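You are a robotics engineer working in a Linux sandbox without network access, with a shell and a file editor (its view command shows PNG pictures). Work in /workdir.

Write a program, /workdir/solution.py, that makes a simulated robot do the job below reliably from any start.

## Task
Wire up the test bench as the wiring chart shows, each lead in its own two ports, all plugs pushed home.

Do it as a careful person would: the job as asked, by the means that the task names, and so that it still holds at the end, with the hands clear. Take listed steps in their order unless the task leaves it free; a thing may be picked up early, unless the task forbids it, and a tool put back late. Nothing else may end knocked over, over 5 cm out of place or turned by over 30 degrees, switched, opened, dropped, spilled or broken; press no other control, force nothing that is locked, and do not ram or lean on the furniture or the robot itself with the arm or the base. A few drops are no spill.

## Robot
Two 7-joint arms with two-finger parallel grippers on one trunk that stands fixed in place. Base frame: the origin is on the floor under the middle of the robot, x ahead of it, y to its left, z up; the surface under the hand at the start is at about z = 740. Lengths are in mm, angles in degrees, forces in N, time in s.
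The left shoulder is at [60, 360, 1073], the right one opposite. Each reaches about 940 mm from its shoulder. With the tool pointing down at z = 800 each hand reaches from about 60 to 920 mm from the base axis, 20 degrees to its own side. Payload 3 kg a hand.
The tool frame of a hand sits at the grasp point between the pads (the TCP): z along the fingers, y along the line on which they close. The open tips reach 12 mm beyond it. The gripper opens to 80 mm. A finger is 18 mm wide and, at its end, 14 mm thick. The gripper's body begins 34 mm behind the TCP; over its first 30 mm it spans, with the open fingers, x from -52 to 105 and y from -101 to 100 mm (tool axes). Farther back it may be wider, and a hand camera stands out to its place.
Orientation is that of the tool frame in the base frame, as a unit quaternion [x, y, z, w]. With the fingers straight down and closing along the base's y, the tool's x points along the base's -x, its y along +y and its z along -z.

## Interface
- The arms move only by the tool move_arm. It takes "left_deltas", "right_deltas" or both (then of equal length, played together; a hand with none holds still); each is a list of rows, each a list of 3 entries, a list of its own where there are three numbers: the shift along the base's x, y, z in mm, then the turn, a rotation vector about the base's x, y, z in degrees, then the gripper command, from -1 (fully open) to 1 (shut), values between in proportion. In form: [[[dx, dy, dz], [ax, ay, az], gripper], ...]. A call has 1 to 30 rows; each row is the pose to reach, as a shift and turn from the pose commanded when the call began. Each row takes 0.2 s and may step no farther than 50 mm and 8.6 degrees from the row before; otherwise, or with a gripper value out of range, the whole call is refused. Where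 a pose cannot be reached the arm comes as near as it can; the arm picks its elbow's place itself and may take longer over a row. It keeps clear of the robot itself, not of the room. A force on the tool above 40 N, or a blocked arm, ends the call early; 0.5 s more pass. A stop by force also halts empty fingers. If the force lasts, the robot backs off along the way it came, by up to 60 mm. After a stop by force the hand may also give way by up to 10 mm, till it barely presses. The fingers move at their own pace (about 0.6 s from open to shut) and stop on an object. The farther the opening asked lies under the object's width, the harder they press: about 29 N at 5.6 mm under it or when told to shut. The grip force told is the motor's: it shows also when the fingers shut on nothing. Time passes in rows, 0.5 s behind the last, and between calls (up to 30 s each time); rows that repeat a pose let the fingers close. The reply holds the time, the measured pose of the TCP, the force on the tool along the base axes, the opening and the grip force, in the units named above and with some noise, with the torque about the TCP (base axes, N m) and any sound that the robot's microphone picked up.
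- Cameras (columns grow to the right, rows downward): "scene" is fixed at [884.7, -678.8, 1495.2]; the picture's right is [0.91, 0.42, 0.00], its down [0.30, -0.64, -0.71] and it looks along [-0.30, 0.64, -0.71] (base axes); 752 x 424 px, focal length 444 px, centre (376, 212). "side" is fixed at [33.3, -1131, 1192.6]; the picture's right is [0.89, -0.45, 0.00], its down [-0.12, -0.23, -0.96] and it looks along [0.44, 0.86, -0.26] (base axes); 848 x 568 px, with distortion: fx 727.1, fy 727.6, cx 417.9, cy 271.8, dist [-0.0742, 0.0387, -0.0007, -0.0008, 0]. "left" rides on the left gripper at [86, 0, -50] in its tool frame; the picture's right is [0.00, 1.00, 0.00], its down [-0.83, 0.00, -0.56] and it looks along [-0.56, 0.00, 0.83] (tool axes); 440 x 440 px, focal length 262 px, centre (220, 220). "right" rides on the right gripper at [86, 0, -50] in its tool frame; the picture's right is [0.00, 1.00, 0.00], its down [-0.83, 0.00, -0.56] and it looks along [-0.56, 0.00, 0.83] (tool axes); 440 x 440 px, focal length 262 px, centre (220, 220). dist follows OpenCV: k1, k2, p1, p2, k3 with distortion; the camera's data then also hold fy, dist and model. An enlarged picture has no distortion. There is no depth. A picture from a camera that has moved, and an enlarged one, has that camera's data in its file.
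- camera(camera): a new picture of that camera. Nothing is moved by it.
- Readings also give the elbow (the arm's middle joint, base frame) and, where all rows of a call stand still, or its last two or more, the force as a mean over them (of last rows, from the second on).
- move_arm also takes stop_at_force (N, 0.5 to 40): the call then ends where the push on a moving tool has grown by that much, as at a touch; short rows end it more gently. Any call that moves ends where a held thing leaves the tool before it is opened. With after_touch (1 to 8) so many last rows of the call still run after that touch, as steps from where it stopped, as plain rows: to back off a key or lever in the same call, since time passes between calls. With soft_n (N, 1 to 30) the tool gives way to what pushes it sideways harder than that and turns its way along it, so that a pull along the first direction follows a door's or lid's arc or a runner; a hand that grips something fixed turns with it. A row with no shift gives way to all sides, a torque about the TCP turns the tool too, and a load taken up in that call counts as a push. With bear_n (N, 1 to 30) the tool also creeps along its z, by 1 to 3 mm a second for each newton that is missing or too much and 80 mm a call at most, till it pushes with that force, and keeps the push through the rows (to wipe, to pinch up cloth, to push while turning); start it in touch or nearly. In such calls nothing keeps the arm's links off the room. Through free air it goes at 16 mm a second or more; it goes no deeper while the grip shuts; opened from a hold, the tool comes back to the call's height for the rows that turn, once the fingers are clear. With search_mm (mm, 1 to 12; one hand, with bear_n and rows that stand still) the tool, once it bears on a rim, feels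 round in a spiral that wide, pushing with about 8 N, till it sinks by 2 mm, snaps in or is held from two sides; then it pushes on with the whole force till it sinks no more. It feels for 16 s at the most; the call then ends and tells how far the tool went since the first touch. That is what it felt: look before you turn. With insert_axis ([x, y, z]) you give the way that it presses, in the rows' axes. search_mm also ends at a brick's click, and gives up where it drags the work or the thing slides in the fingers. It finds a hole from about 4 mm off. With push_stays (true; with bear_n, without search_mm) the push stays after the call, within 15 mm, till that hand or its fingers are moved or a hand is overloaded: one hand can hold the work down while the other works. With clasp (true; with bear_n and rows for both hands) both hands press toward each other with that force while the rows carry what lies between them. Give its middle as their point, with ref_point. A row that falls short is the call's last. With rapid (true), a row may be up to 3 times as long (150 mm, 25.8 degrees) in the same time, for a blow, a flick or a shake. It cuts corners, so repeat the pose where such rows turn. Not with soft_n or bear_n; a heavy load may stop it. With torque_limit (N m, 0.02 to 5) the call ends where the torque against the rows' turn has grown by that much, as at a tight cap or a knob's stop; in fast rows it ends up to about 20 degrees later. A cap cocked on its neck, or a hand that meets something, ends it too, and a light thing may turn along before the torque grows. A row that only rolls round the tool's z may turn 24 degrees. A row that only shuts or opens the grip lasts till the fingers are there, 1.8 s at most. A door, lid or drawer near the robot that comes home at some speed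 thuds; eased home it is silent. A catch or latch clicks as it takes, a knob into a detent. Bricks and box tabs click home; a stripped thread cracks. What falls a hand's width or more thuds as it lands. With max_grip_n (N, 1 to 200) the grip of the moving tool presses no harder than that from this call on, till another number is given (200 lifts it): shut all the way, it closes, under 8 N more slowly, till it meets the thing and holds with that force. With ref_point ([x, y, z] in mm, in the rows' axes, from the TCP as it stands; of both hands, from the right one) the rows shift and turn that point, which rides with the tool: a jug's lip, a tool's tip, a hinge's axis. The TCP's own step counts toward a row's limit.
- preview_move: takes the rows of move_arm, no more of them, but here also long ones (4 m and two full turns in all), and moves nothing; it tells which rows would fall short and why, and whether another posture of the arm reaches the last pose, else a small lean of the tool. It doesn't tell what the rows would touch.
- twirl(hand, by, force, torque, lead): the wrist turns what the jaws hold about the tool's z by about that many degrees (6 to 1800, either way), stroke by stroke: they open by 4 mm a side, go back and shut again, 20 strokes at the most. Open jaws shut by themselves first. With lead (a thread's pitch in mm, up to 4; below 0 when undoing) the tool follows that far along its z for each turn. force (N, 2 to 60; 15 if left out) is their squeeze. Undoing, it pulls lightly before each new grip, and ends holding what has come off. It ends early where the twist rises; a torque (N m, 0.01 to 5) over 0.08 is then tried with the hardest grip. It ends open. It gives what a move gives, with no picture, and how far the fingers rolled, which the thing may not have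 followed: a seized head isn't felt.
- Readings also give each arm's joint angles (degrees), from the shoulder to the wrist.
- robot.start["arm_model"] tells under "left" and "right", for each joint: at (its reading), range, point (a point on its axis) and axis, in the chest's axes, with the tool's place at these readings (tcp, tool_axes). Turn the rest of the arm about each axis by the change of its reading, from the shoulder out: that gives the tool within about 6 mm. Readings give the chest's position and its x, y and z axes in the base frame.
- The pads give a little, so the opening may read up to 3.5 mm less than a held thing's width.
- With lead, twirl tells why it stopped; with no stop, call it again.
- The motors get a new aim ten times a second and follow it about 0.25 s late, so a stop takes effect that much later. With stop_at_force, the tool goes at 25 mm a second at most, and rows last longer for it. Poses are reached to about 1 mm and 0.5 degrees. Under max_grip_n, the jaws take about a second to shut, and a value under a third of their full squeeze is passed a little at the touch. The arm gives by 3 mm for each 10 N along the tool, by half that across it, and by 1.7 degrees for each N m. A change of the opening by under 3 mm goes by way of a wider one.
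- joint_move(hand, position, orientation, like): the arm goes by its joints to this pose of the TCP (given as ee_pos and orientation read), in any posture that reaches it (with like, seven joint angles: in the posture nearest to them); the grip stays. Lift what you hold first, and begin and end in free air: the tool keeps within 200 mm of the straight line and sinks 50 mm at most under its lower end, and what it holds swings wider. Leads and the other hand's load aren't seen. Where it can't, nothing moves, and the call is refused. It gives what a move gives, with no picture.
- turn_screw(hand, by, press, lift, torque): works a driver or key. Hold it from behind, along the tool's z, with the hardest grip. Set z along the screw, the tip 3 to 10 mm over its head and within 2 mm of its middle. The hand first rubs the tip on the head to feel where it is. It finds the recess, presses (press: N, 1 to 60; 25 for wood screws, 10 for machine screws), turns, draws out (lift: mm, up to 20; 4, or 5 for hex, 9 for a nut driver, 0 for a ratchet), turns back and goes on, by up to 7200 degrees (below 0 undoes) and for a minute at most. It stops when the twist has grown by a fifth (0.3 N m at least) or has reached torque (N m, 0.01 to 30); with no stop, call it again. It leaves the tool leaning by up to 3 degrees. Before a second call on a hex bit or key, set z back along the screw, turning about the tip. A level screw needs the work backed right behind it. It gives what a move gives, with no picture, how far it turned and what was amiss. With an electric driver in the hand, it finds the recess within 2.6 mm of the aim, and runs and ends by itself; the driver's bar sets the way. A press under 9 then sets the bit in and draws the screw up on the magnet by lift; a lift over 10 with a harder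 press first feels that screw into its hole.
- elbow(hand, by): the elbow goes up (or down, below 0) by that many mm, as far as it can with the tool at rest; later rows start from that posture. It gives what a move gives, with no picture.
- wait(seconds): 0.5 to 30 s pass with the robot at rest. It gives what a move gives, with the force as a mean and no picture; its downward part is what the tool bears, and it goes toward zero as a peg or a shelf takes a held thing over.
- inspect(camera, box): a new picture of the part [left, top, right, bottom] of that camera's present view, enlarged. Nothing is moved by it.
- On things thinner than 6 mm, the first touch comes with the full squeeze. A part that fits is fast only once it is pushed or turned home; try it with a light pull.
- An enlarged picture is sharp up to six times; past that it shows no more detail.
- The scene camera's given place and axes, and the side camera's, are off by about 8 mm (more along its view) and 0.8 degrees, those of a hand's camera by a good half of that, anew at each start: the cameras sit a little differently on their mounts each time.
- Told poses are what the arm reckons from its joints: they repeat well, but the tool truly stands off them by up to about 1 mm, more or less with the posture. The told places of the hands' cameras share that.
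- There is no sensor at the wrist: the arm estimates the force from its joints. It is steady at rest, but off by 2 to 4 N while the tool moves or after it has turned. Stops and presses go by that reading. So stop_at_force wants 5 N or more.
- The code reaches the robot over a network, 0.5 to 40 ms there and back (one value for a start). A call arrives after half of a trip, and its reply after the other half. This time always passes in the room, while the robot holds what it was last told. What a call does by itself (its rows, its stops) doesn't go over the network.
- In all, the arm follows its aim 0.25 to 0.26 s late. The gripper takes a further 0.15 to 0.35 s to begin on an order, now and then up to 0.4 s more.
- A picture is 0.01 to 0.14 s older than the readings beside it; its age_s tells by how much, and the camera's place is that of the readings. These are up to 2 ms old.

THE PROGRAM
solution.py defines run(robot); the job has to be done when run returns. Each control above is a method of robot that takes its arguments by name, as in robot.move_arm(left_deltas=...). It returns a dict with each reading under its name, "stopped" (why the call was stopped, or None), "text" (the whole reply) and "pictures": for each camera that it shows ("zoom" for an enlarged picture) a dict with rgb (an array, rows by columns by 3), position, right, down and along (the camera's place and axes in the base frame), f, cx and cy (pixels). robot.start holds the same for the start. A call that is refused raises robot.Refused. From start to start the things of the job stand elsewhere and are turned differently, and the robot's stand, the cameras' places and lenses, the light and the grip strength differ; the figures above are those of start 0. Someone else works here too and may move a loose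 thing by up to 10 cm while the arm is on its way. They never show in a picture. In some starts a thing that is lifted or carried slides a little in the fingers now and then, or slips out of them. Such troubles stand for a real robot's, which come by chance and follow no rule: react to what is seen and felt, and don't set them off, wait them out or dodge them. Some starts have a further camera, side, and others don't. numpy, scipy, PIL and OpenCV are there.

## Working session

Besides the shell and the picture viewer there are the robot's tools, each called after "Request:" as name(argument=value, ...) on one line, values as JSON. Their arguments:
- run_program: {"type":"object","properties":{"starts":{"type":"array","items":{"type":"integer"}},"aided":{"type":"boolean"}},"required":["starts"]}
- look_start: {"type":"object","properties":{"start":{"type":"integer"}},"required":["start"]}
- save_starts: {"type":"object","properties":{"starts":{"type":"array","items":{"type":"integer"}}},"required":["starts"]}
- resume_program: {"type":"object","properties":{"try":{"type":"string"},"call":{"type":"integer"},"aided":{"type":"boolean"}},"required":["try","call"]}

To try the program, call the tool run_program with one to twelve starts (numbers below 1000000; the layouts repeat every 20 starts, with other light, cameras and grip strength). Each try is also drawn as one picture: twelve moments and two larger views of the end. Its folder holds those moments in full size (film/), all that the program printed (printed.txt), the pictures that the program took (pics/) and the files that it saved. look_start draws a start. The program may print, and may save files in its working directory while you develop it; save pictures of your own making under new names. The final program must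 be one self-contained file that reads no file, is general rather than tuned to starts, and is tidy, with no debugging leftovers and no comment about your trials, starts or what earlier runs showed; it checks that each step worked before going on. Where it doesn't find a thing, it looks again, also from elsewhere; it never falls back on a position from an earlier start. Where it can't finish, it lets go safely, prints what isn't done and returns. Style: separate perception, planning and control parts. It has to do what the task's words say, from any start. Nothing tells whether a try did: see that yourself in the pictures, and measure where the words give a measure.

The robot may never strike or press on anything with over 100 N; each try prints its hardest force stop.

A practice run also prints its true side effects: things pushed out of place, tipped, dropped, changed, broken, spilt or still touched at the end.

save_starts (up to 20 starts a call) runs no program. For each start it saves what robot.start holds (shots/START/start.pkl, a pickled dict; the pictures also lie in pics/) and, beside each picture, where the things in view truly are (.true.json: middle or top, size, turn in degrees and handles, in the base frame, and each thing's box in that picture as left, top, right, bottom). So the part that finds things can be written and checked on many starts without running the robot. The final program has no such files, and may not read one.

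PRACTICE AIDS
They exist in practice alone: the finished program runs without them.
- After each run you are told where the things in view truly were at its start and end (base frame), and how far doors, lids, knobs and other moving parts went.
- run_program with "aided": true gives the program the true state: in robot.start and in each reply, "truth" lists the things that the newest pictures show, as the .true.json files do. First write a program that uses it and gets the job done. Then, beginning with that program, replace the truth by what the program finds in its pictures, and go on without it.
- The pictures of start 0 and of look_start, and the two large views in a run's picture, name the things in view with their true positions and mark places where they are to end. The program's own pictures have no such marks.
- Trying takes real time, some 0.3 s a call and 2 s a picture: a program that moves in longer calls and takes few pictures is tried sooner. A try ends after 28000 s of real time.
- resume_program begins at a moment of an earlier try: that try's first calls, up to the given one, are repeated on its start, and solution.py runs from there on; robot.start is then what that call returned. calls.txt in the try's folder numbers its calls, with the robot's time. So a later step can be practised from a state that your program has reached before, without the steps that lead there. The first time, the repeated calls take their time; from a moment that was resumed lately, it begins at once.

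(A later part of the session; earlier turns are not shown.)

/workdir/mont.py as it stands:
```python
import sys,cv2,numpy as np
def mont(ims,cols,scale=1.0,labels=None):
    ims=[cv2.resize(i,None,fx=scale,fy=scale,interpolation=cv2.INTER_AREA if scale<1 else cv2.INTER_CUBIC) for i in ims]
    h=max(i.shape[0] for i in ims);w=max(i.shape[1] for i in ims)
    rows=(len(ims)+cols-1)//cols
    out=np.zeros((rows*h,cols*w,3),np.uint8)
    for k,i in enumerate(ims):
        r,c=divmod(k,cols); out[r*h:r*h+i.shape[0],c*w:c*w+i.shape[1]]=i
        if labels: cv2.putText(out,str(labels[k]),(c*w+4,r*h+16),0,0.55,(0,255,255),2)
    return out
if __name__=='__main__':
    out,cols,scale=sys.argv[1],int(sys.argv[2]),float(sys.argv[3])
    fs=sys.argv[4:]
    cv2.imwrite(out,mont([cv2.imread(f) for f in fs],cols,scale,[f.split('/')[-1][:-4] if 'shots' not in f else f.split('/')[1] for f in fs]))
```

View /workdir/v/s1.png

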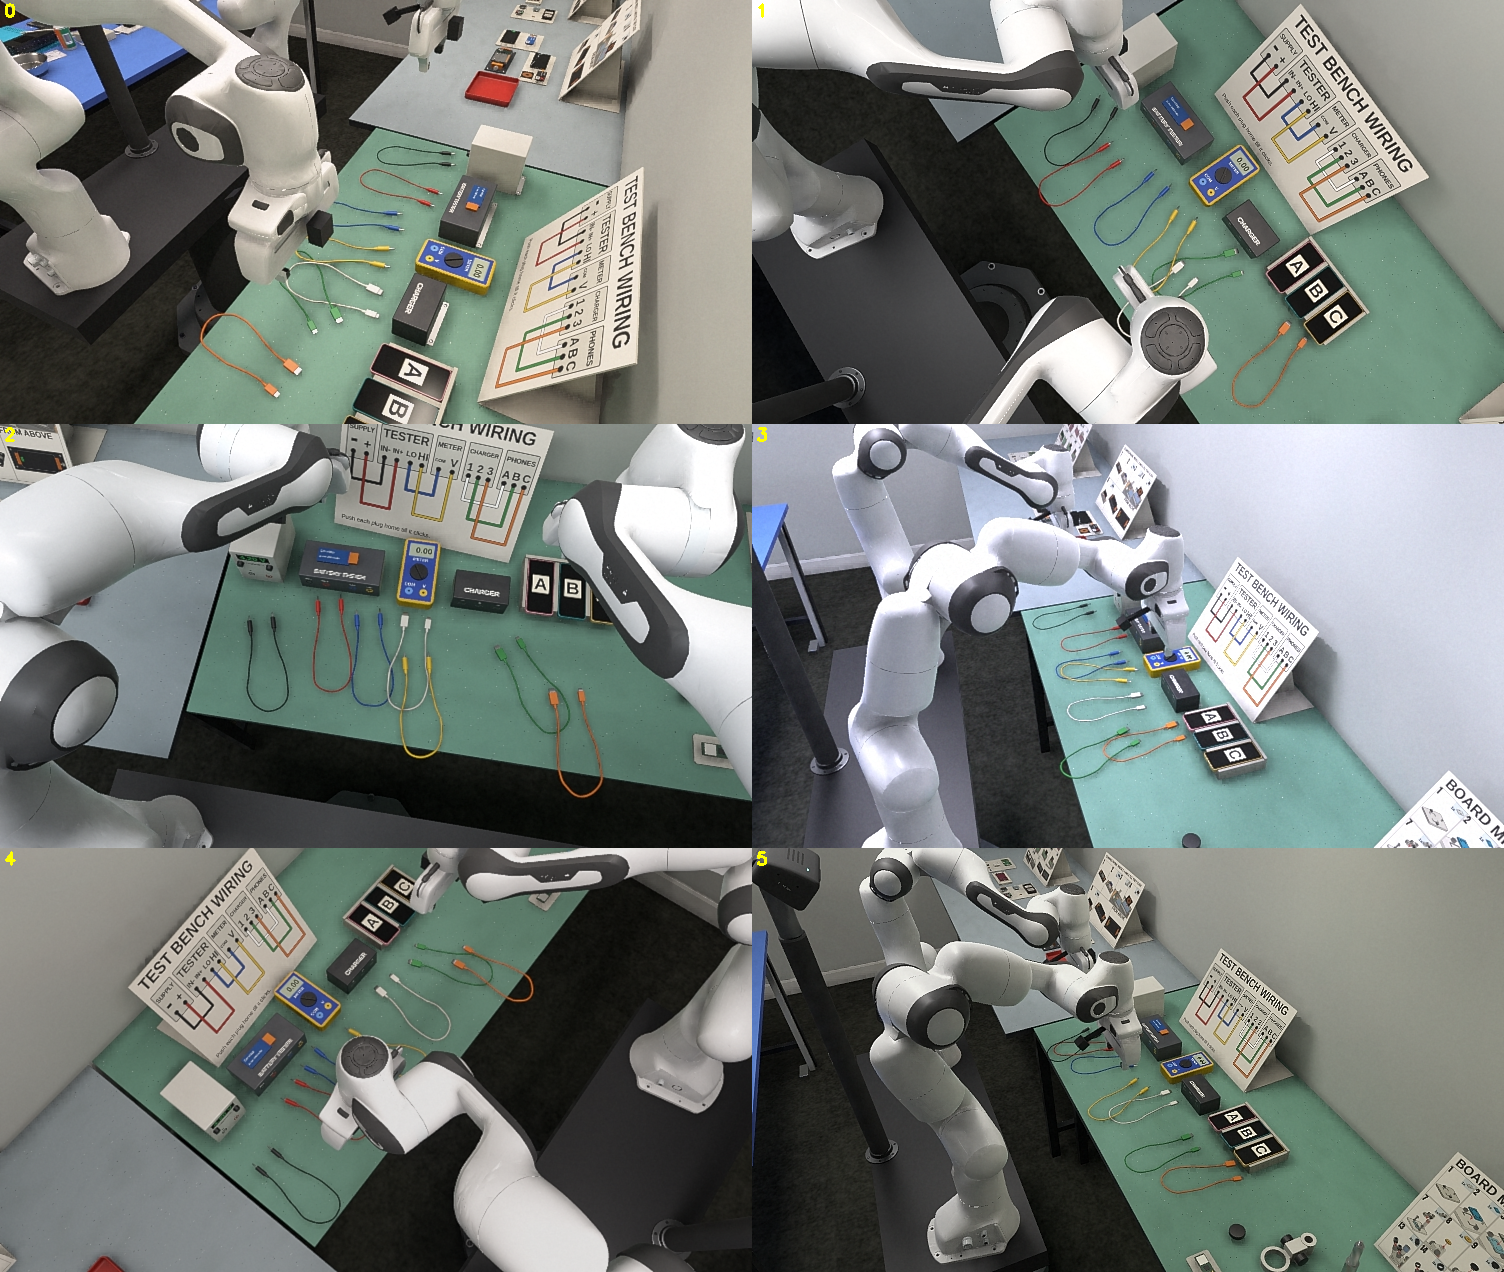

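View /workdir/v/s2.png

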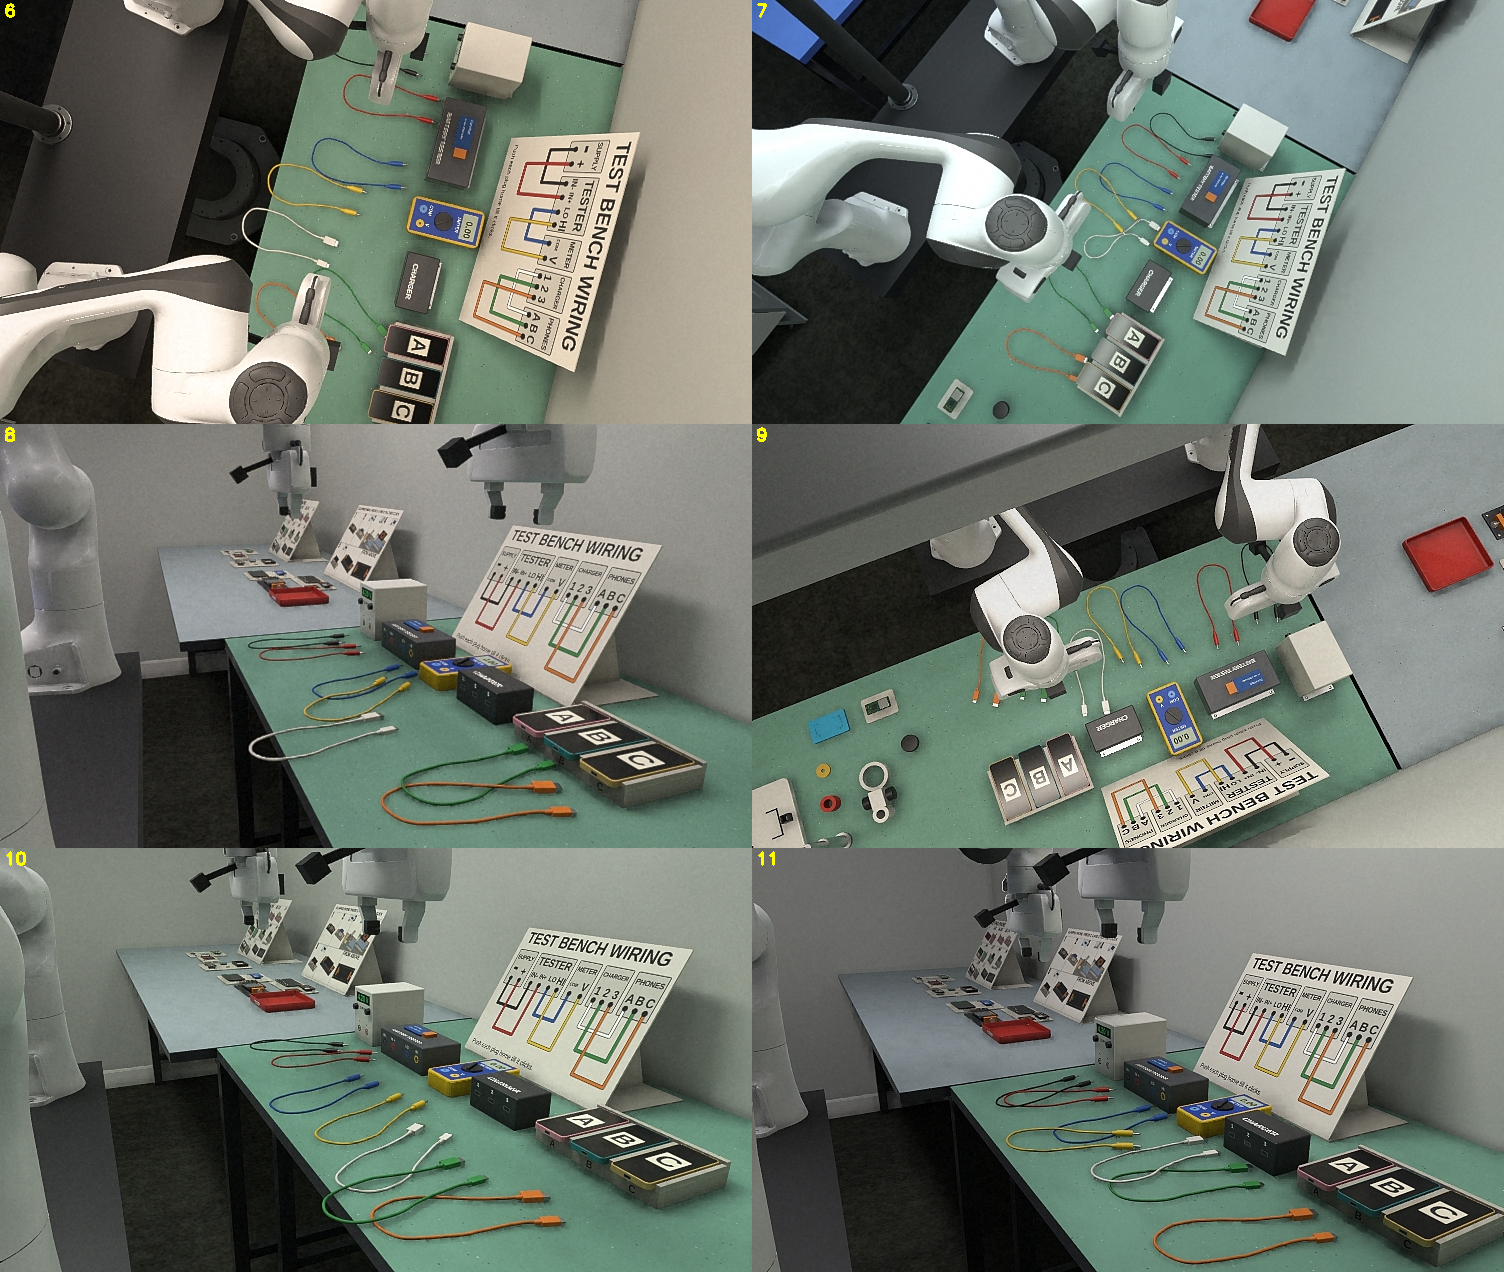

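View /workdir/v/s3.png

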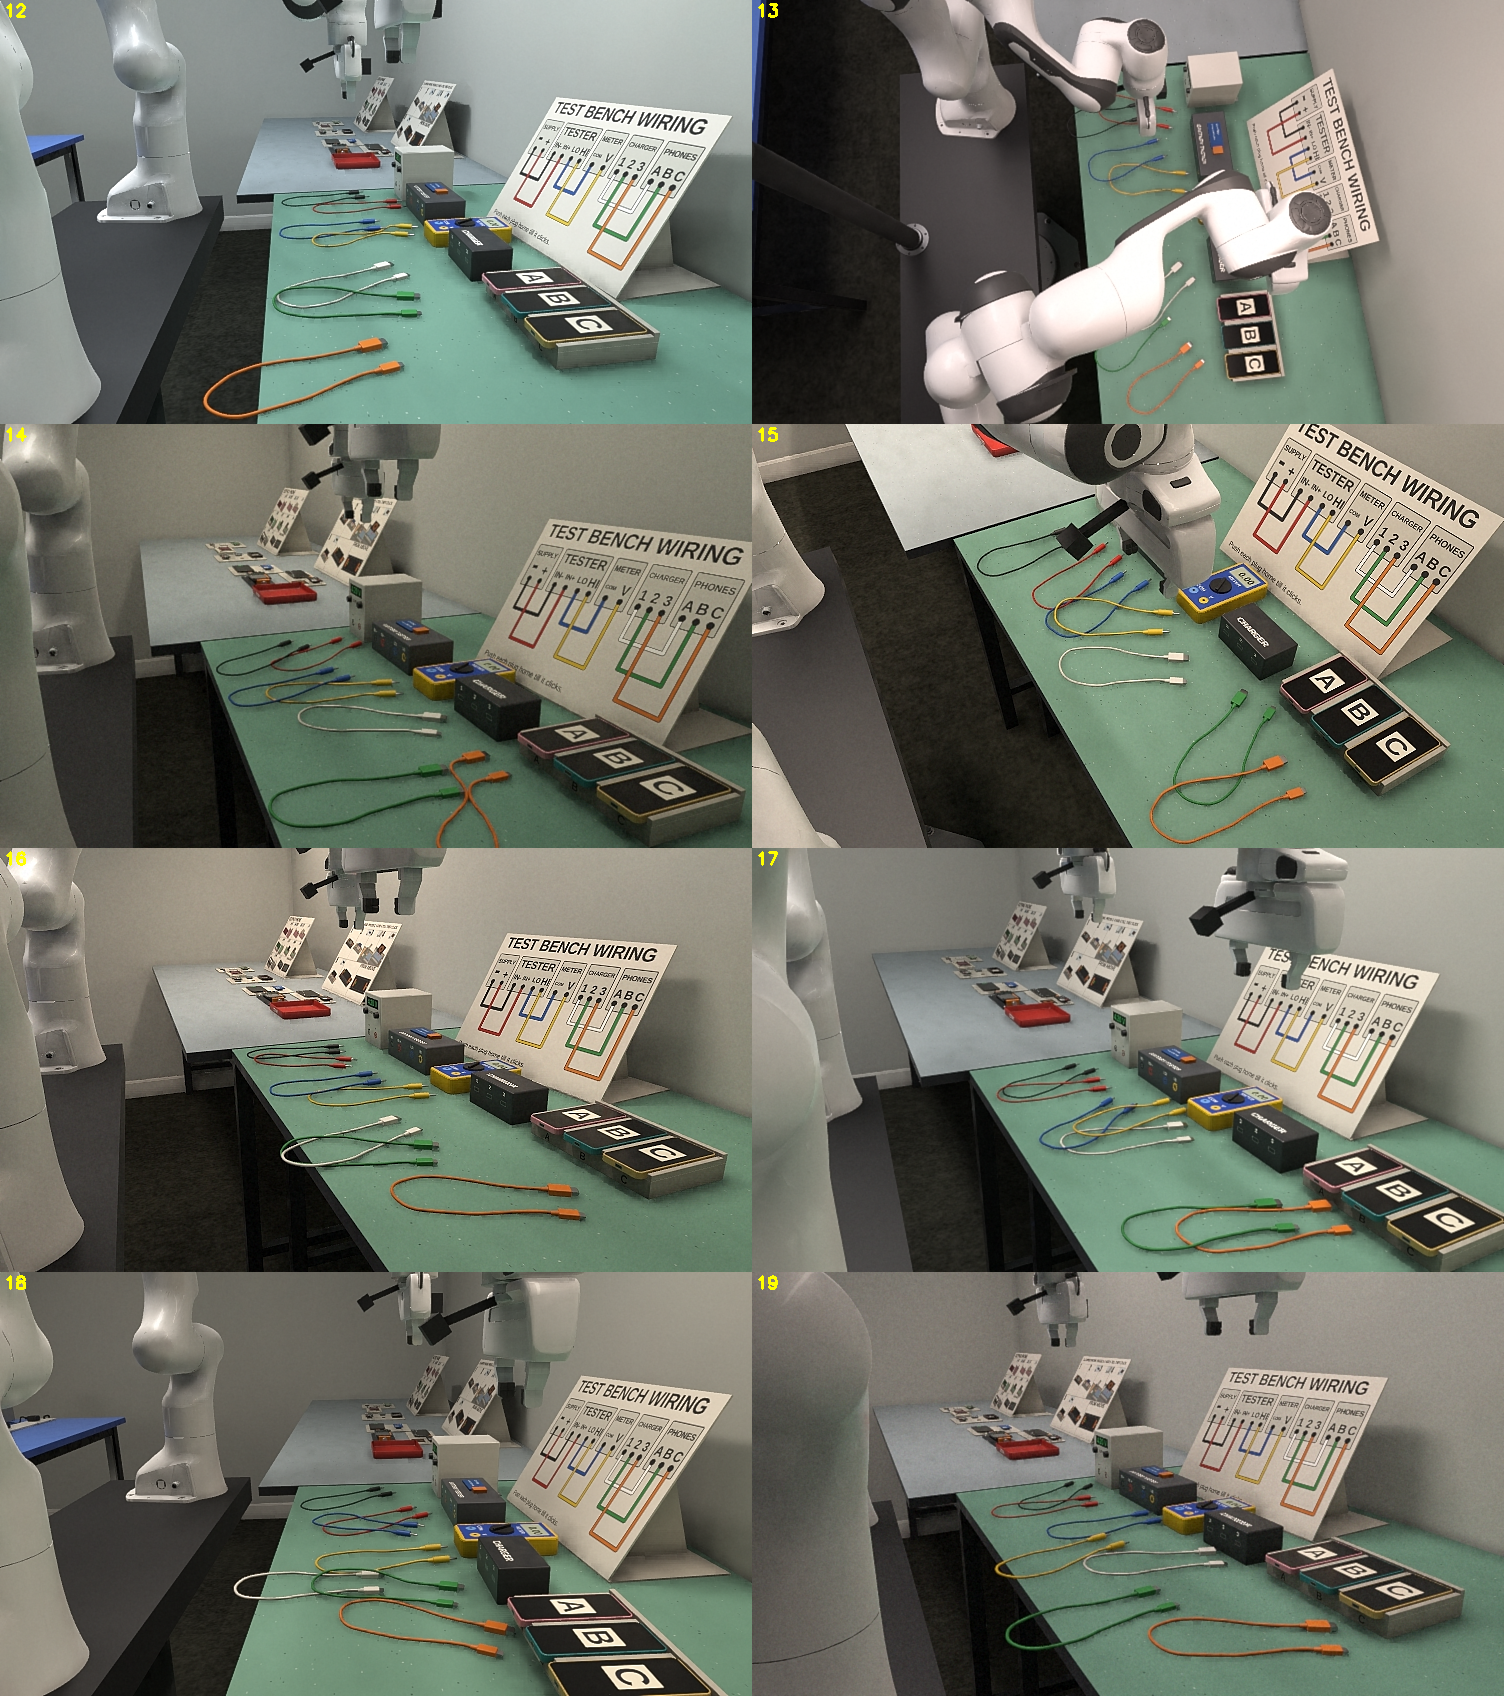

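```bash
cd /workdir; cat > helpers.py <<'E'
import numpy as np, pickle, cv2
from scipy.spatial.transform import Rotation as Rot
def Rdown(yaw=0,pitch=0,flip=False):
    R=np.array([[-1,0,0],[0,1,0],[0,0,-1.]])
    if flip: R=R@Rot.from_euler('z',180,degrees=True).as_matrix()
    return Rot.from_euler('z',yaw,degrees=True).as_matrix()@Rot.from_euler('y',-pitch,degrees=True).as_matrix()@R
class Arm:
    def __init__(s,robot,side):
        s.r=robot;s.side=side
        s.p=np.array(robot.start[side+'_ee_pos'],float);s.R=Rot.from_quat(robot.start[side+'_orientation']).as_matrix();s.g=-1
        if robot.start[side+'_width']<70: s.g=1
    def go(s,p=None,R=None,g=None,step=40,astep=8,hold=0,**kw):
        p=s.p if p is None else np.array(p,float);R=s.R if R is None else R
        if g is not None:s.g=g
        rv=Rot.from_matrix(R@s.R.T).as_rotvec(degrees=True);d=p-s.p
        n=max(1,int(np.ceil(max(np.linalg.norm(d)/step,np.linalg.norm(rv)/astep))))
        k=0
        while k<n:
            m=min(30-hold,n-k)
            rows=[[list(map(float,d*(i+1)/n)),list(map(float,rv*(i+1)/n)),float(s.g)] for i in range(m)]
            rows+=[rows[-1]]*hold
            o=s.r.move_arm(**{s.side+'_deltas':rows},**kw);k+=m
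            if o['stopped']:
                print('STOPPED',o['text']);s.p=np.array(o[s.side+'_ee_pos']);s.R=Rot.from_quat(o[s.side+'_orientation']).as_matrix();return o
        s.p=p;s.R=R
        e=np.array(o[s.side+'_ee_pos'])-p
        if np.linalg.norm(e)>1.5: print('short',s.side,p,e)
        return o
E
cat helpers.py > solution.py; cat >> solution.py <<'E'
def run(robot):
    L=Arm(robot,'left');Rr=Arm(robot,'right')
    print([t['name'] for t in robot.start['truth']['things']] if isinstance(robot.start['truth'],dict) else robot.start['truth'])
    o=L.go([600,300,900]);print(o['text']);print(o.keys(),o['pictures'].keys())
    o=robot.camera(camera='left');print(o['text']);print(o.keys(),o.get('truth'))
    for y in (300,150,0):
        o=L.go([640,y,830],Rdown(0,20))
        o=robot.camera(camera='left')
        o=robot.inspect(camera='left',box=[110,110,330,330])
        print(o['text'], {k:(v if k!='rgb' else v.shape) for k,v in o['pictures']['zoom'].items()})
    L.go([500,300,1000],Rdown())
    for y in (-380,-300,-170):
        o=Rr.go([640,y,830],Rdown(0,20))
        o=robot.camera(camera='right')
        print(o.get('truth'))
        o=robot.inspect(camera='right',box=[110,110,330,330])
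    Rr.go([500,-300,1000],Rdown())
E
```

```text
(no output)
```

Request:
run_program(starts=[0], aided=true)

```text
start 0: the program ran to its end; ended at 15 s after 22 calls; force stops 0; side effects: none; picture: runs/002_start0/film.png
truly, at the start (base frame, mm): black lead middle [535.0, 288.0, 743.0]; black plug middle [640.0, 349.0, 745.0], turned -72.0 degrees; black plug middle [656.0, 299.0, 745.0], turned -72.0 degrees; red lead middle [540.0, 157.0, 743.0]; red plug middle [660.0, 175.0, 745.0], turned -93.0 degrees; red plug middle [657.0, 124.0, 745.0], turned -93.0 degrees; blue lead middle [492.0, 3.0, 743.0]; blue plug middle [594.0, 55.0, 745.0], turned -69.0 degrees; blue plug middle [618.0, 10.0, 745.0], turned -81.0 degrees; yellow lead middle [513.0, -115.0, 744.0]; yellow plug middle [622.0, -60.0, 745.0], turned -65.0 degrees; yellow plug middle [632.0, -107.0, 745.0], turned -81.0 degrees; white lead middle [540.0, -204.0, 743.0]; white plug middle [645.0, -172.0, 744.0], turned -95.0 degrees; white plug middle [665.0, -228.0, 743.0], turned -87.0 degrees; green lead middle [496.0, -209.0, 742.0]
truly, at the end (base frame, mm): black lead middle [535.0, 288.0, 743.0]; black plug middle [640.0, 349.0, 745.0], turned -72.0 degrees; black plug middle [656.0, 299.0, 745.0], turned -72.0 degrees; red lead middle [540.0, 157.0, 743.0]; red plug middle [660.0, 175.0, 745.0], turned -93.0 degrees; red plug middle [657.0, 124.0, 745.0], turned -93.0 degrees; blue lead middle [492.0, 3.0, 743.0]; blue plug middle [594.0, 55.0, 745.0], turned -69.0 degrees; blue plug middle [618.0, 10.0, 745.0], turned -81.0 degrees; yellow lead middle [513.0, -115.0, 744.0]; yellow plug middle [622.0, -60.0, 745.0], turned -65.0 degrees; yellow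 plug middle [632.0, -107.0, 745.0], turned -81.0 degrees; white lead middle [540.0, -204.0, 743.0]; white plug middle [645.0, -172.0, 744.0], turned -95.0 degrees; white plug middle [665.0, -228.0, 743.0], turned -87.0 degrees; green lead middle [496.0, -209.0, 742.0]
], 'top_z': 745.0}]
[{'name': 'black lead', 'centre': [535.0, 288.0, 743.0], 'corners': [[634.0, 292.0, 745.0], [618.0, 342.0, 745.0], [464.0, 295.0, 742.0], [479.0, 239.0, 742.0]], 'top_z': 746.0}, {'name': 'black plug', 'centre': [640.0, 349.0, 745.0], 'size': [11.0, 11.0, 49.0], 'yaw': -72.0, 'tilt': 90, 'foot_top_z': [740.0, 751.0]}, {'name': 'black plug', 'centre': [656.0, 299.0, 745.0], 'size': [11.0, 11.0, 49.0], 'yaw': -72.0, 'tilt': 90, 'foot_top_z': [740.0, 751.0]}, {'name': 'red lead', 'centre': [540.0, 157.0, 743.0], 'corners': [[638.0, 177.0, 745.0], [477.0, 194.0, 742.0], [469.0, 135.0, 742.0], [635.0, 125.0, 745.0]], 'top_z': 746.0}, {'name': 'red plug', 'centre': [660.0, 175.0, 745.0], 'size': [11.0, 11.0, 49.0], 'yaw': -93.0, 'tilt': 90, 'foot_top_z': [740.0, 751.0]}, {'name': 'red plug', 'centre': [657.0, 124.0, 745.0], 'size': [11.0, 11.0, 49.0], 'yaw': -93.0, 'tilt': 90, 'foot_top_z': [740.0, 751.0]}, {'name': 'blue lead', 'centre': [492.0, 3.0, 743.0], 'corners': [[596.0, 6.0, 745.0], [573.0, 47.0, 745.0], [417.0, 15.0, 742.0], [432.0, -38.0, 742.0]], 'top_z': 746.0}, {'name': 'blue plug', 'centre': [594.0, 55.0, 745.0], 'size': [11.0, 11.0, 49.0], 'yaw': -69.0, 'tilt': 90, 'foot_top_z': [740.0, 751.0]}, {'name': 'blue plug', 'centre': [618.0, 10.0, 745.0], 'size': [11.0, 11.0, 49.0], 'yaw': -81.0, 'tilt': 90, 'foot_top_z': [740.0, 751.0]}, {'name': 'yellow lead', 'centre': [513.0, -115.0, 744.0], 'corners': [[609.0, -111.0, 745.0], [602.0, -69.0, 745.0], [437.0, -106.0, 742.0], [451.0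, -156.0, 746.0]], 'top_z': 748.0}, {'name': 'yellow plug', 'centre': [622.0, -60.0, 745.0], 'size': [11.0, 11.0, 49.0], 'yaw': -65.0, 'tilt': 90, 'foot_top_z': [740.0, 751.0]}, {'name': 'yellow plug', 'centre': [632.0, -107.0, 745.0], 'size': [11.0, 11.0, 49.0], 'yaw': -81.0, 'tilt': 90, 'foot_top_z': [739.0, 752.0]}, {'name': 'white lead', 'centre': [540.0, -204.0, 743.0], 'corners': [[648.0, -228.0, 743.0], [626.0, -170.0, 744.0], [465.0, -181.0, 744.0], [480.0, -239.0, 742.0]], 'top_z': 745.0}, {'name': 'white plug', 'centre': [645.0, -172.0, 744.0], 'size': [16.0, 8.0, 43.0], 'yaw': -95.0, 'tilt': 90, 'foot_top_z': [740.0, 748.0]}, {'name': 'white plug', 'centre': [665.0, -228.0, 743.0], 'size': [12.0, 7.0, 36.0], 'yaw': -87.0, 'tilt': 90, 'foot_top_z': [740.0, 747.0]}, {'name': 'green lead', 'centre': [496.0, -209.0, 742.0], 'corners': [[588.0, -246.0, 745.0], [455.0, -142.0, 742.0], [425.0, -194.0, 742.0], [559.0, -290.0, 743.0]], 'top_z': 745.0}]
```

```bash
cd /workdir; ls runs/002_start0 runs/002_start0/pics runs/002_start0/film; cat runs/002_start0/calls.txt | cut -c1-200; cut -c1-300 runs/002_start0/printed.txt | head -70
```

```text
runs/002_start0:
calls.txt
film
film.png
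pics
printed.txt
solution.py

runs/002_start0/film:
00_0s.png
01_0s.png
02_6s.png
03_6s.png
04_6s.png
05_6s.png
06_11s.png
07_11s.png
08_11s.png
09_11s.png
10_15s.png
11_15s.png

runs/002_start0/pics:
000_left.json
000_left.png
000_right.json
000_right.png
000_scene.json
000_scene.png
000_side.json
000_side.png
002_left.json
002_left.png
004_left.json
004_left.png
005_zoom.json
005_zoom.png
007_left.json
007_left.png
008_zoom.json
008_zoom.png
011_left.json
011_left.png
012_zoom.json
012_zoom.png
015_right.json
015_right.png
016_zoom.json
016_zoom.png
019_right.json
019_right.png
020_zoom.json
020_zoom.png
022_right.json
022_right.png
023_zoom.json
023_zoom.png
1 1.8 s move_arm
2 1.8 s camera
3 3.1 s move_arm
4 3.1 s camera
5 3.1 s inspect
6 4.4 s move_arm
7 4.4 s camera
8 4.4 s inspect
9 5.8 s move_arm
10 5.8 s camera
11 5.8 s inspect
12 8.4 s move_arm
13 10.1 s move_arm
14 10.1 s camera
15 10.1 s inspect
16 11.0 s move_arm
17 11.0 s camera
18 11.0 s inspect
19 12.3 s move_arm
20 12.3 s camera
21 12.4 s inspect
22 15.0 s move_arm
[{'name': 'black lead', 'centre': [535.0, 288.0, 743.0], 'corners': [[634.0, 292.0, 745.0], [618.0, 342.0, 745.0], [464.0, 295.0, 742.0], [479.0, 239.0, 742.0]], 'top_z': 746.0}, {'name': 'black plug', 'centre': [640.0, 349.0, 745.0], 'size': [11.0, 11.0, 49.0], 'yaw': -72.0, 'tilt': 90, 'foot_top_z
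time_s: 1.8
left_ee_pos: [600.0, 300.3, 900.9]
left_orientation: [0.0, 1.0, -0.001, 0.001]
left_wrist_force: [2.6, -1.1, 1.7]
left_ft_torque: [-0.02, 0.35, -0.15]
left_width: 80.0
left_finger_force: 0.1
left_joint angles: [5.2, 13.6, 1.1, 128.6, -0.3, 37.6, 6.5]
left_elbow: [214.1, 343.9, 1361.2]
right_ee_pos: [594.2, -327.2, 1004.9]
right_orientation: [0.0, 1.0, 0.0, 0.0]
right_wrist_force: [0.2, 0.4, -1.3]
right_ft_torque: [-0.05, 0.03, -0.05]
right_width: 80.0
right_finger_force: 0.1
right_joint angles: [5.4, 2.3, -1.9, 126.0, 0.1, 51.6, 3.5]
right_elbow: [155.0, -354.0, 1385.0]
left joints allow a turn about the tool's z of: [250.0, -120.0]
chest position: [-0.2, -0.1, 1073.0]
chest axes: [[1.0, 0.0, 0.0002], [0.0, 1.0, 0.0001], [-0.0002, -0.0001, 1.0]]
dict_keys(['stopped', 'text', 'time_s', 'left_ee_pos', 'left_orientation', 'left_wrist_force', 'left_ft_torque', 'left_width', 'left_finger_force', 'left_joint angles', 'left_elbow', 'right_ee_pos', 'right_orientation', 'right_wrist_force', 'right_ft_torque', 'right_width', 'right_finger_force', 'ri
taken
dict_keys(['stopped', 'text', 'taken', 'truth', 'pictures']) [{'name': 'black lead', 'centre': [535.0, 288.0, 743.0], 'corners': [[634.0, 292.0, 745.0], [618.0, 342.0, 745.0], [464.0, 295.0, 742.0], [479.0, 239.0, 742.0]], 'top_z': 746.0}, {'name': 'black plug', 'centre': [640.0, 349.0, 745.0], 'siz
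2.00 times; it has an f, cx and cy of its own {'position': array([540.7, 301. , 847.9]), 'right': array([-3.e-04,  1.e+00, -4.e-04]), 'down': array([5.848e-01, 5.000e-04, 8.112e-01]), 'along': array([ 0.8112,  0.    , -0.5848]), 'f': 523.9, 'cx': 220.0, 'cy': 220.0, 'age_s': 0.025, 'rgb': (440, 440,
2.00 times; it has an f, cx and cy of its own {'position': array([541.3, 150.9, 846.8]), 'right': array([-3.e-03,  1.e+00,  8.e-04]), 'down': array([0.5852, 0.0011, 0.8109]), 'along': array([ 0.8109,  0.0029, -0.5851]), 'f': 523.9, 'cx': 220.0, 'cy': 220.0, 'age_s': 0.041, 'rgb': (440, 440, 3)}
2.00 times; it has an f, cx and cy of its own {'position': array([541.8,   0.9, 847.2]), 'right': array([-0.0026,  1.    ,  0.001 ]), 'down': array([5.851e-01, 7.000e-04, 8.110e-01]), 'along': array([ 0.811 ,  0.0027, -0.5851]), 'f': 523.9, 'cx': 220.0, 'cy': 220.0, 'age_s': 0.02, 'rgb': (440, 440, 
[{'name': 'black lead', 'centre': [535.0, 288.0, 743.0], 'corners': [[634.0, 292.0, 745.0], [618.0, 342.0, 745.0], [464.0, 295.0, 742.0], [479.0, 239.0, 742.0]], 'top_z': 746.0}, {'name': 'black plug', 'centre': [640.0, 349.0, 745.0], 'size': [11.0, 11.0, 49.0], 'yaw': -72.0, 'tilt': 90, 'foot_top_z
[{'name': 'black lead', 'centre': [535.0, 288.0, 743.0], 'corners': [[634.0, 292.0, 745.0], [618.0, 342.0, 745.0], [464.0, 295.0, 742.0], [479.0, 239.0, 742.0]], 'top_z': 746.0}, {'name': 'black plug', 'centre': [640.0, 349.0, 745.0], 'size': [11.0, 11.0, 49.0], 'yaw': -72.0, 'tilt': 90, 'foot_top_z
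[{'name': 'black lead', 'centre': [535.0, 288.0, 743.0], 'corners': [[634.0, 292.0, 745.0], [618.0, 342.0, 745.0], [464.0, 295.0, 742.0], [479.0, 239.0, 742.0]], 'top_z': 746.0}, {'name': 'black plug', 'centre': [640.0, 349.0, 745.0], 'size': [11.0, 11.0, 49.0], 'yaw': -72.0, 'tilt': 90, 'foot_top_z
```

```bash
cd /workdir; P=runs/002_start0/pics; python3 mont.py v/a.png 4 1 $P/0{04,05,07,08,11,12,15,16,19,20,22,23}*.png
```

```text
(no output)
```

View /workdir/v/a.png

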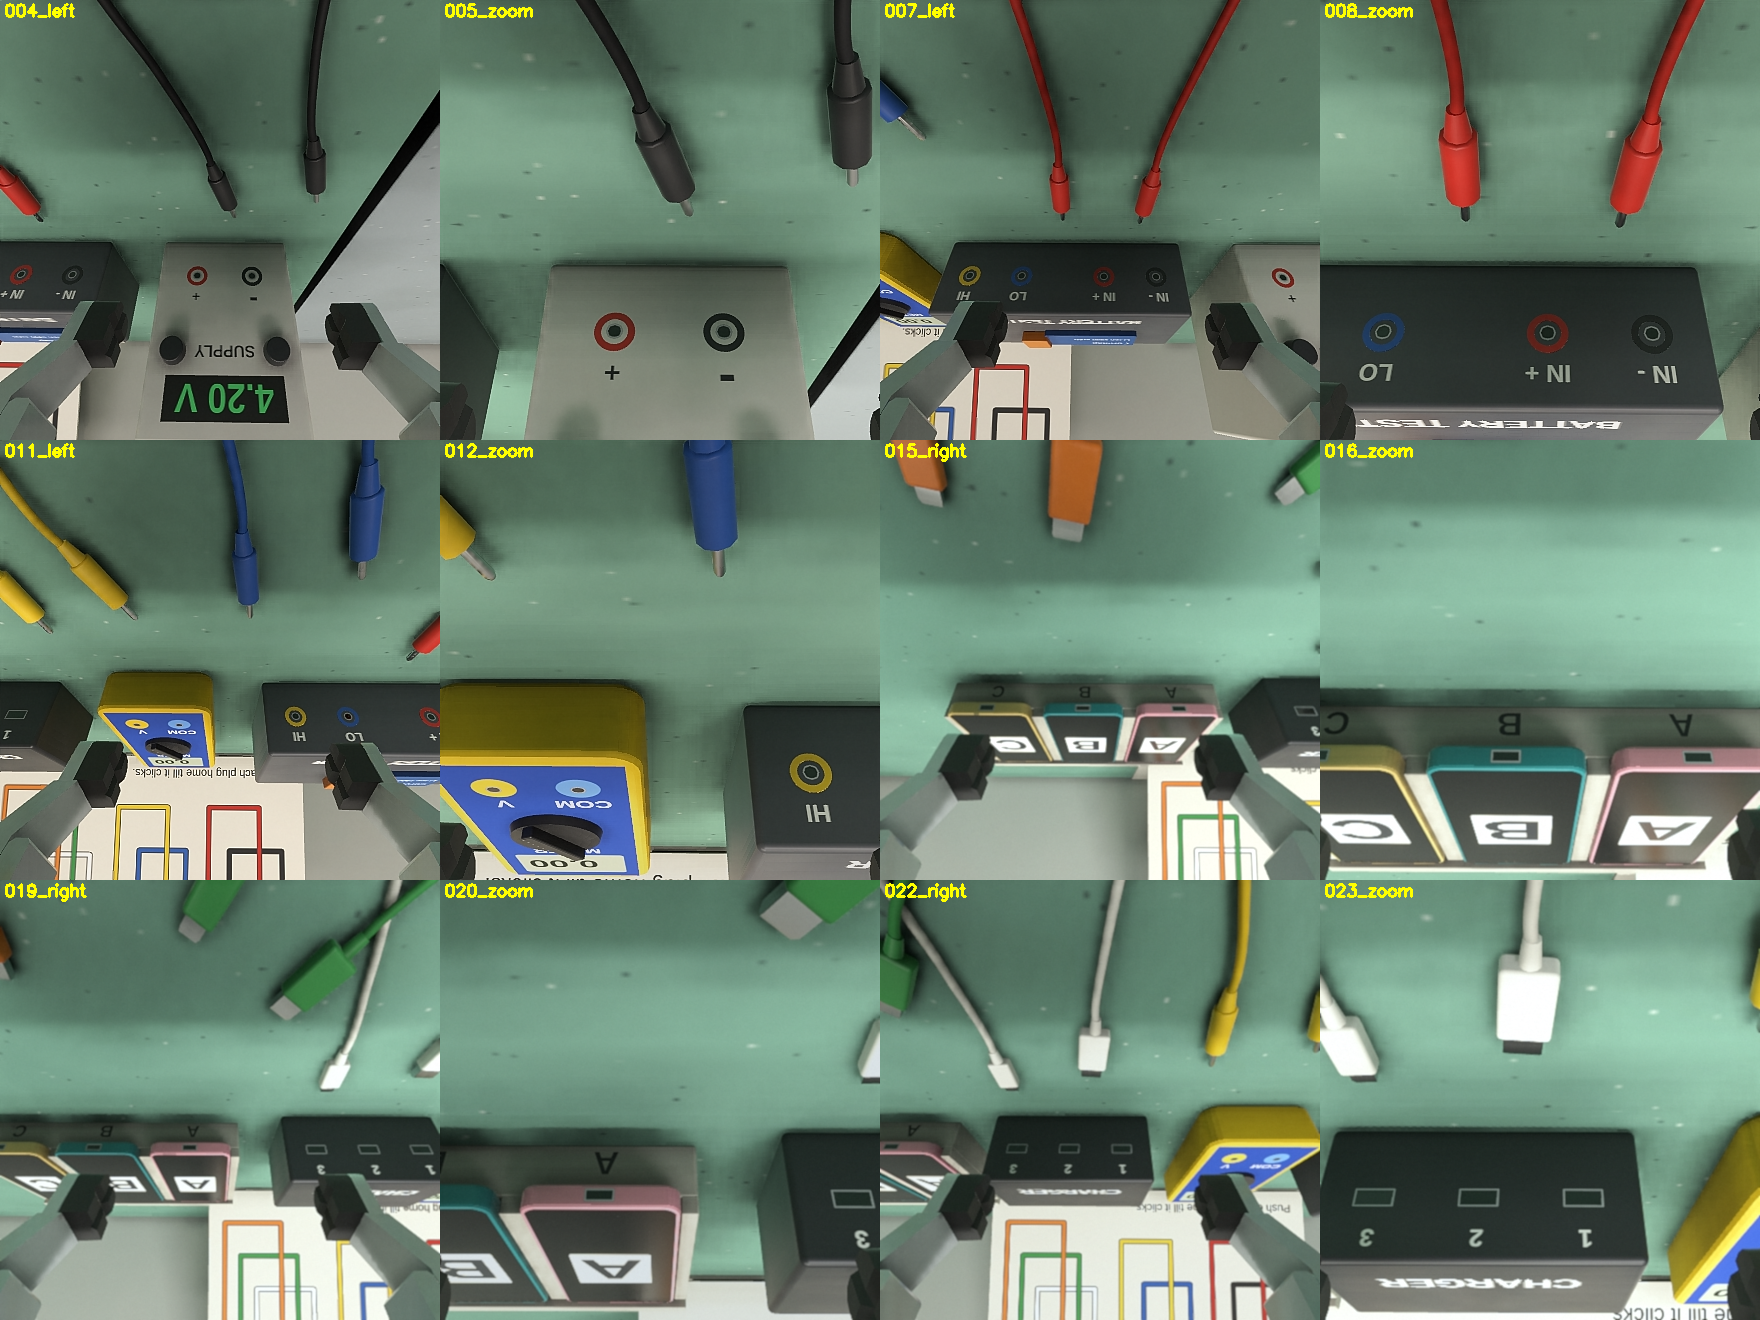

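```bash
cd /workdir; python3 - <<'E'
import pickle,numpy as np
for i in range(20):
    s=pickle.load(open(f'shots/{i}/start.pkl','rb'))
    p=s['pictures']
    print(i,list(p),s['left_ee_pos'],s['right_ee_pos'],s['left_orientation'],p['left']['f'],p['right']['f'],p['left']['rgb'].shape,p['scene']['position'],p['scene']['f'],s['chest position'], 'dist' in p['left'])
E
cat helpers.py > solution.py; cat >> solution.py <<'E'
def proj(c,P):
    d=np.array(P)-c['position'];z=d@c['along']
    return c['cx']+c['f']*(d@c['right'])/z,c['cy']+c['f']*(d@c['down'])/z
def run(robot):
    L=Arm(robot,'left');Rr=Arm(robot,'right')
    log=[]
    def snap(a,box=None):
        o=robot.camera(camera=a.side) if box is None else robot.inspect(camera=a.side,box=box)
        log.append(dict(side=a.side,pic=list(o['pictures'].values())[0],p=last[a.side+'_ee_pos'],q=last[a.side+'_orientation'],w=last[a.side+'_width']))
    c=robot.start['pictures']['side']
    P=np.array([450,-450,1000.]);d=P-c['position'];yaw=np.degrees(np.arctan2(d[1],d[0]))-90
    P=np.array([450,-450,1150.])
    for yw in (yaw,yaw+90):
        last=Rr.go(P,Rdown(yw,0),hold=2)
        u,v=proj(c,P+[0,0,70])
        o=robot.inspect(camera='side',box=[int(u-190),int(v-127),int(u+190),int(v+127)])
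        log.append(dict(side='side',pic=o['pictures']['zoom'],p=last['right_ee_pos'],q=last['right_orientation']))
    Rr.go([500,-400,1000],Rdown())
    for a,ys in ((L,(280,140,20)),(Rr,(-160,-340))):
        for y in ys:
            for (dx,dy,z,yw,pt) in ((0,0,830,0,15),(0,-70,850,30,10),(0,70,850,-30,10),(70,0,930,0,-20)):
                last=a.go([650+dx,y+dy,z],Rdown(yw,pt),hold=2);snap(a)
        last=a.go([550,300 if a is L else -300,950],Rdown(),hold=2)
        for g in (-1,0,0.7,1):
            last=a.go(g=g,hold=5);snap(a,[60,220,280,440] if g<0 else [110,220,330,440])
            if g<0: snap(a,[160,220,380,440])
        a.go(g=-1)
    pickle.dump(log,open('log.pkl','wb'))
E
```

```text
0 ['scene', 'right', 'left', 'side'] [617.3, 177.2, 1101.0] [594.3, -327.3, 1004.8] [0.0, 1.0, 0.0, 0.001] 261.9 261.9 (440, 440, 3) [ 884.7 -678.8 1495.2] 444.2 [0.0, -0.0, 1073.0] False
1 ['scene', 'right', 'left', 'side'] [668.7, 160.9, 1062.9] [494.3, -258.7, 1083.7] [0.0, 1.0, 0.0, 0.0] 261.9 261.9 (440, 440, 3) [ 488.  -186.2 1858.2] 472.0 [-0.0, 0.0, 1073.0] False
2 ['scene', 'right', 'left', 'side'] [667.2, 189.1, 1030.2] [583.4, -321.4, 1091.7] [0.0, 1.0, 0.0, 0.0] 261.9 261.9 (440, 440, 3) [ 141.5  -34.5 1789.7] 509.5 [-0.1, -0.0, 1073.1] False
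3 ['scene', 'right', 'left', 'side'] [541.8, 437.0, 1039.1] [657.0, -122.2, 1022.0] [0.0, 1.0, 0.0, 0.0] 261.9 261.9 (440, 440, 3) [  246.1 -1173.3  1840.5] 582.5 [-0.2, -0.1, 1072.9] False
4 ['scene', 'right', 'left', 'side'] [505.3, 233.0, 1014.7] [651.7, -214.2, 1074.8] [0.001, 1.0, 0.0, 0.0] 261.9 261.9 (440, 440, 3) [ 323.   445.7 2052.8] 582.5 [0.1, -0.2, 1073.0] False
5 ['scene', 'right', 'left', 'side'] [508.1, 160.1, 1049.5] [470.3, -221.3, 1043.7] [0.001, 1.0, 0.0, 0.0] 261.9 261.9 (440, 440, 3) [   32.2 -1302.2  1974.4] 582.5 [0.0, 0.2, 1073.1] False
6 ['scene', 'right', 'left', 'side'] [544.0, 240.5, 1003.2] [527.4, -243.0, 1078.0] [0.0, 1.0, 0.0, -0.001] 261.9 261.9 (440, 440, 3) [ 587.3  -69.7 1833.5] 489.6 [-0.0, 0.0, 1073.1] False
7 ['scene', 'right', 'left', 'side'] [532.2, 220.4, 1101.0] [567.8, -143.3, 1083.4] [0.0, 1.0, 0.0, 0.0] 261.9 261.9 (440, 440, 3) [ 729.9 -147.7 1818.1] 395.7 [-0.1, -0.1, 1073.0] False
8 ['scene', 'right', 'left', 'side'] [460.7, 333.9, 1042.7] [622.3, -185.8, 1066.7] [0.0, 1.0, 0.0, 0.0] 261.9 261.9 (440, 440, 3) [ 194.8 -785.6 1105.3] 570.2 [0.0, -0.0, 1073.2] False
9 ['scene', 'right', 'left', 'side'] [567.6, 177.2, 1070.8] [538.4, -265.9, 1052.1] [0.001, 1.0, 0.0, 0.0] 261.9 261.9 (440, 440, 3) [ 778.3 -221.1 2152.5] 582.5 [0.1, -0.1, 1072.9] False
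10 ['scene', 'right', 'left', 'side'] [446.9, 283.5, 1033.2] [486.4, -167.4, 1055.3] [0.0, 1.0, 0.0, -0.001] 261.9 261.9 (440, 440, 3) [ 164.5 -769.2 1111.6] 582.5 [-0.0, -0.0, 1072.9] False
11 ['scene', 'right', 'left', 'side'] [551.6, 257.7, 1026.5] [498.6, -205.0, 1096.1] [0.0, 1.0, 0.0, 0.001] 261.9 261.9 (440, 440, 3) [ 160.1 -820.9 1132.6] 582.5 [0.0, 0.2, 1073.0] False
12 ['scene', 'right', 'left', 'side'] [485.0, 337.1, 1007.0] [494.6, -166.5, 1089.0] [0.0, 1.0, -0.001, 0.0] 261.9 261.9 (440, 440, 3) [ 346.9 -856.9 1078.2] 506.0 [-0.0, 0.1, 1073.0] False
13 ['scene', 'right', 'left', 'side'] [470.0, 207.8, 1003.0] [672.3, -170.7, 1096.1] [0.0, 1.0, 0.0, -0.001] 261.9 261.9 (440, 440, 3) [ 378.5 -341.1 2173.5] 538.1 [0.1, -0.1, 1073.2] False
14 ['scene', 'right', 'left', 'side'] [603.8, 251.6, 1007.5] [491.5, -165.1, 1071.5] [0.0, 1.0, 0.0, 0.0] 261.9 261.9 (440, 440, 3) [ 203.3 -864.  1091.8] 582.5 [0.1, 0.1, 1073.2] False
15 ['scene', 'right', 'left', 'side'] [608.9, 156.9, 1006.6] [521.3, -215.4, 1038.1] [-0.001, 1.0, 0.0, -0.001] 261.9 261.9 (440, 440, 3) [ 229.9 -697.  1490. ] 582.5 [0.1, 0.2, 1072.8] False
16 ['scene', 'right', 'left', 'side'] [651.0, 213.7, 1030.1] [476.4, -360.8, 1072.3] [0.0, 1.0, 0.0, 0.0] 261.9 261.9 (440, 440, 3) [ 210.2 -961.4 1081.7] 558.1 [0.2, 0.0, 1073.1] False
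17 ['scene', 'right', 'left', 'side'] [588.4, 330.5, 1074.7] [613.5, -196.8, 1039.7] [-0.001, 1.0, 0.0, 0.001] 261.9 261.9 (440, 440, 3) [ 150.4 -756.  1164.6] 565.4 [0.0, -0.1, 1073.2] False
18 ['scene', 'right', 'left', 'side'] [556.6, 180.4, 1085.5] [614.9, -303.3, 1027.8] [0.0, 1.0, 0.0, 0.0] 261.9 261.9 (440, 440, 3) [ 421.7 -879.8 1078.7] 540.7 [0.1, -0.1, 1073.2] False
19 ['scene', 'right', 'left', 'side'] [513.7, 345.4, 1070.5] [545.7, -203.3, 1089.3] [0.001, 1.0, 0.0, 0.0] 261.9 261.9 (440, 440, 3) [ 114.  -807.7 1074.8] 576.3 [0.1, 0.0, 1073.0] False
```

Request:
run_program(starts=[0])

```text
start 0: the program crashed; ended at 2 s after 2 calls; force stops 0; side effects: none; picture: runs/003_start0/film.png
truly, at the start (base frame, mm): black lead middle [535.0, 288.0, 743.0]; black plug middle [640.0, 349.0, 745.0], turned -72.0 degrees; black plug middle [656.0, 299.0, 745.0], turned -72.0 degrees; red lead middle [540.0, 157.0, 743.0]; red plug middle [660.0, 175.0, 745.0], turned -93.0 degrees; red plug middle [657.0, 124.0, 745.0], turned -93.0 degrees; blue lead middle [492.0, 3.0, 743.0]; blue plug middle [594.0, 55.0, 745.0], turned -69.0 degrees; blue plug middle [618.0, 10.0, 745.0], turned -81.0 degrees; yellow lead middle [513.0, -115.0, 744.0]; yellow plug middle [622.0, -60.0, 745.0], turned -65.0 degrees; yellow plug middle [632.0, -107.0, 745.0], turned -81.0 degrees; white lead middle [540.0, -204.0, 743.0]; white plug middle [645.0, -172.0, 744.0], turned -95.0 degrees; white plug middle [665.0, -228.0, 743.0], turned -87.0 degrees; green lead middle [496.0, -209.0, 742.0]
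truly, at the end (base frame, mm): black lead middle [535.0, 288.0, 743.0]; black plug middle [640.0, 349.0, 745.0], turned -72.0 degrees; black plug middle [656.0, 299.0, 745.0], turned -72.0 degrees; red lead middle [540.0, 157.0, 743.0]; red plug middle [660.0, 175.0, 745.0], turned -93.0 degrees; red plug middle [657.0, 124.0, 745.0], turned -93.0 degrees; blue lead middle [492.0, 3.0, 743.0]; blue plug middle [594.0, 55.0, 745.0], turned -69.0 degrees; blue plug middle [618.0, 10.0, 745.0], turned -81.0 degrees; yellow lead middle [513.0, -115.0, 744.0]; yellow plug middle [622.0, -60.0, 745.0], turned -65.0 degrees; yellow plug middle [632.0, -107.0, 745.0], turned -81.0 degrees; white lead middle [540.0, -204.0, 743.0]; white plug middle [645.0, -172.0, 744.0], turned -95.0 degrees; white plug middle [665.0, -228.0, 743.0], turned -87.0 degrees; green lead middle [496.0, -209.0, 742.0]
Traceback (most recent call last):
  File "solution.py", line 44, in run
    o=robot.inspect(camera='side',box=[int(u-190),int(v-127),int(u+190),int(v+127)])
Refused: -80 is not a number from 0 to 568
```

```bash
cd /workdir; sed -i 's/P=np.array(\[450,-450,1150.\])/P=np.array([450,-450,960.])/' solution.py; sed -i 's/box=\[int(u-190),int(v-127)/box=[int(u-190),max(0,int(v-127))/' solution.py
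```

```text
(no output)
```

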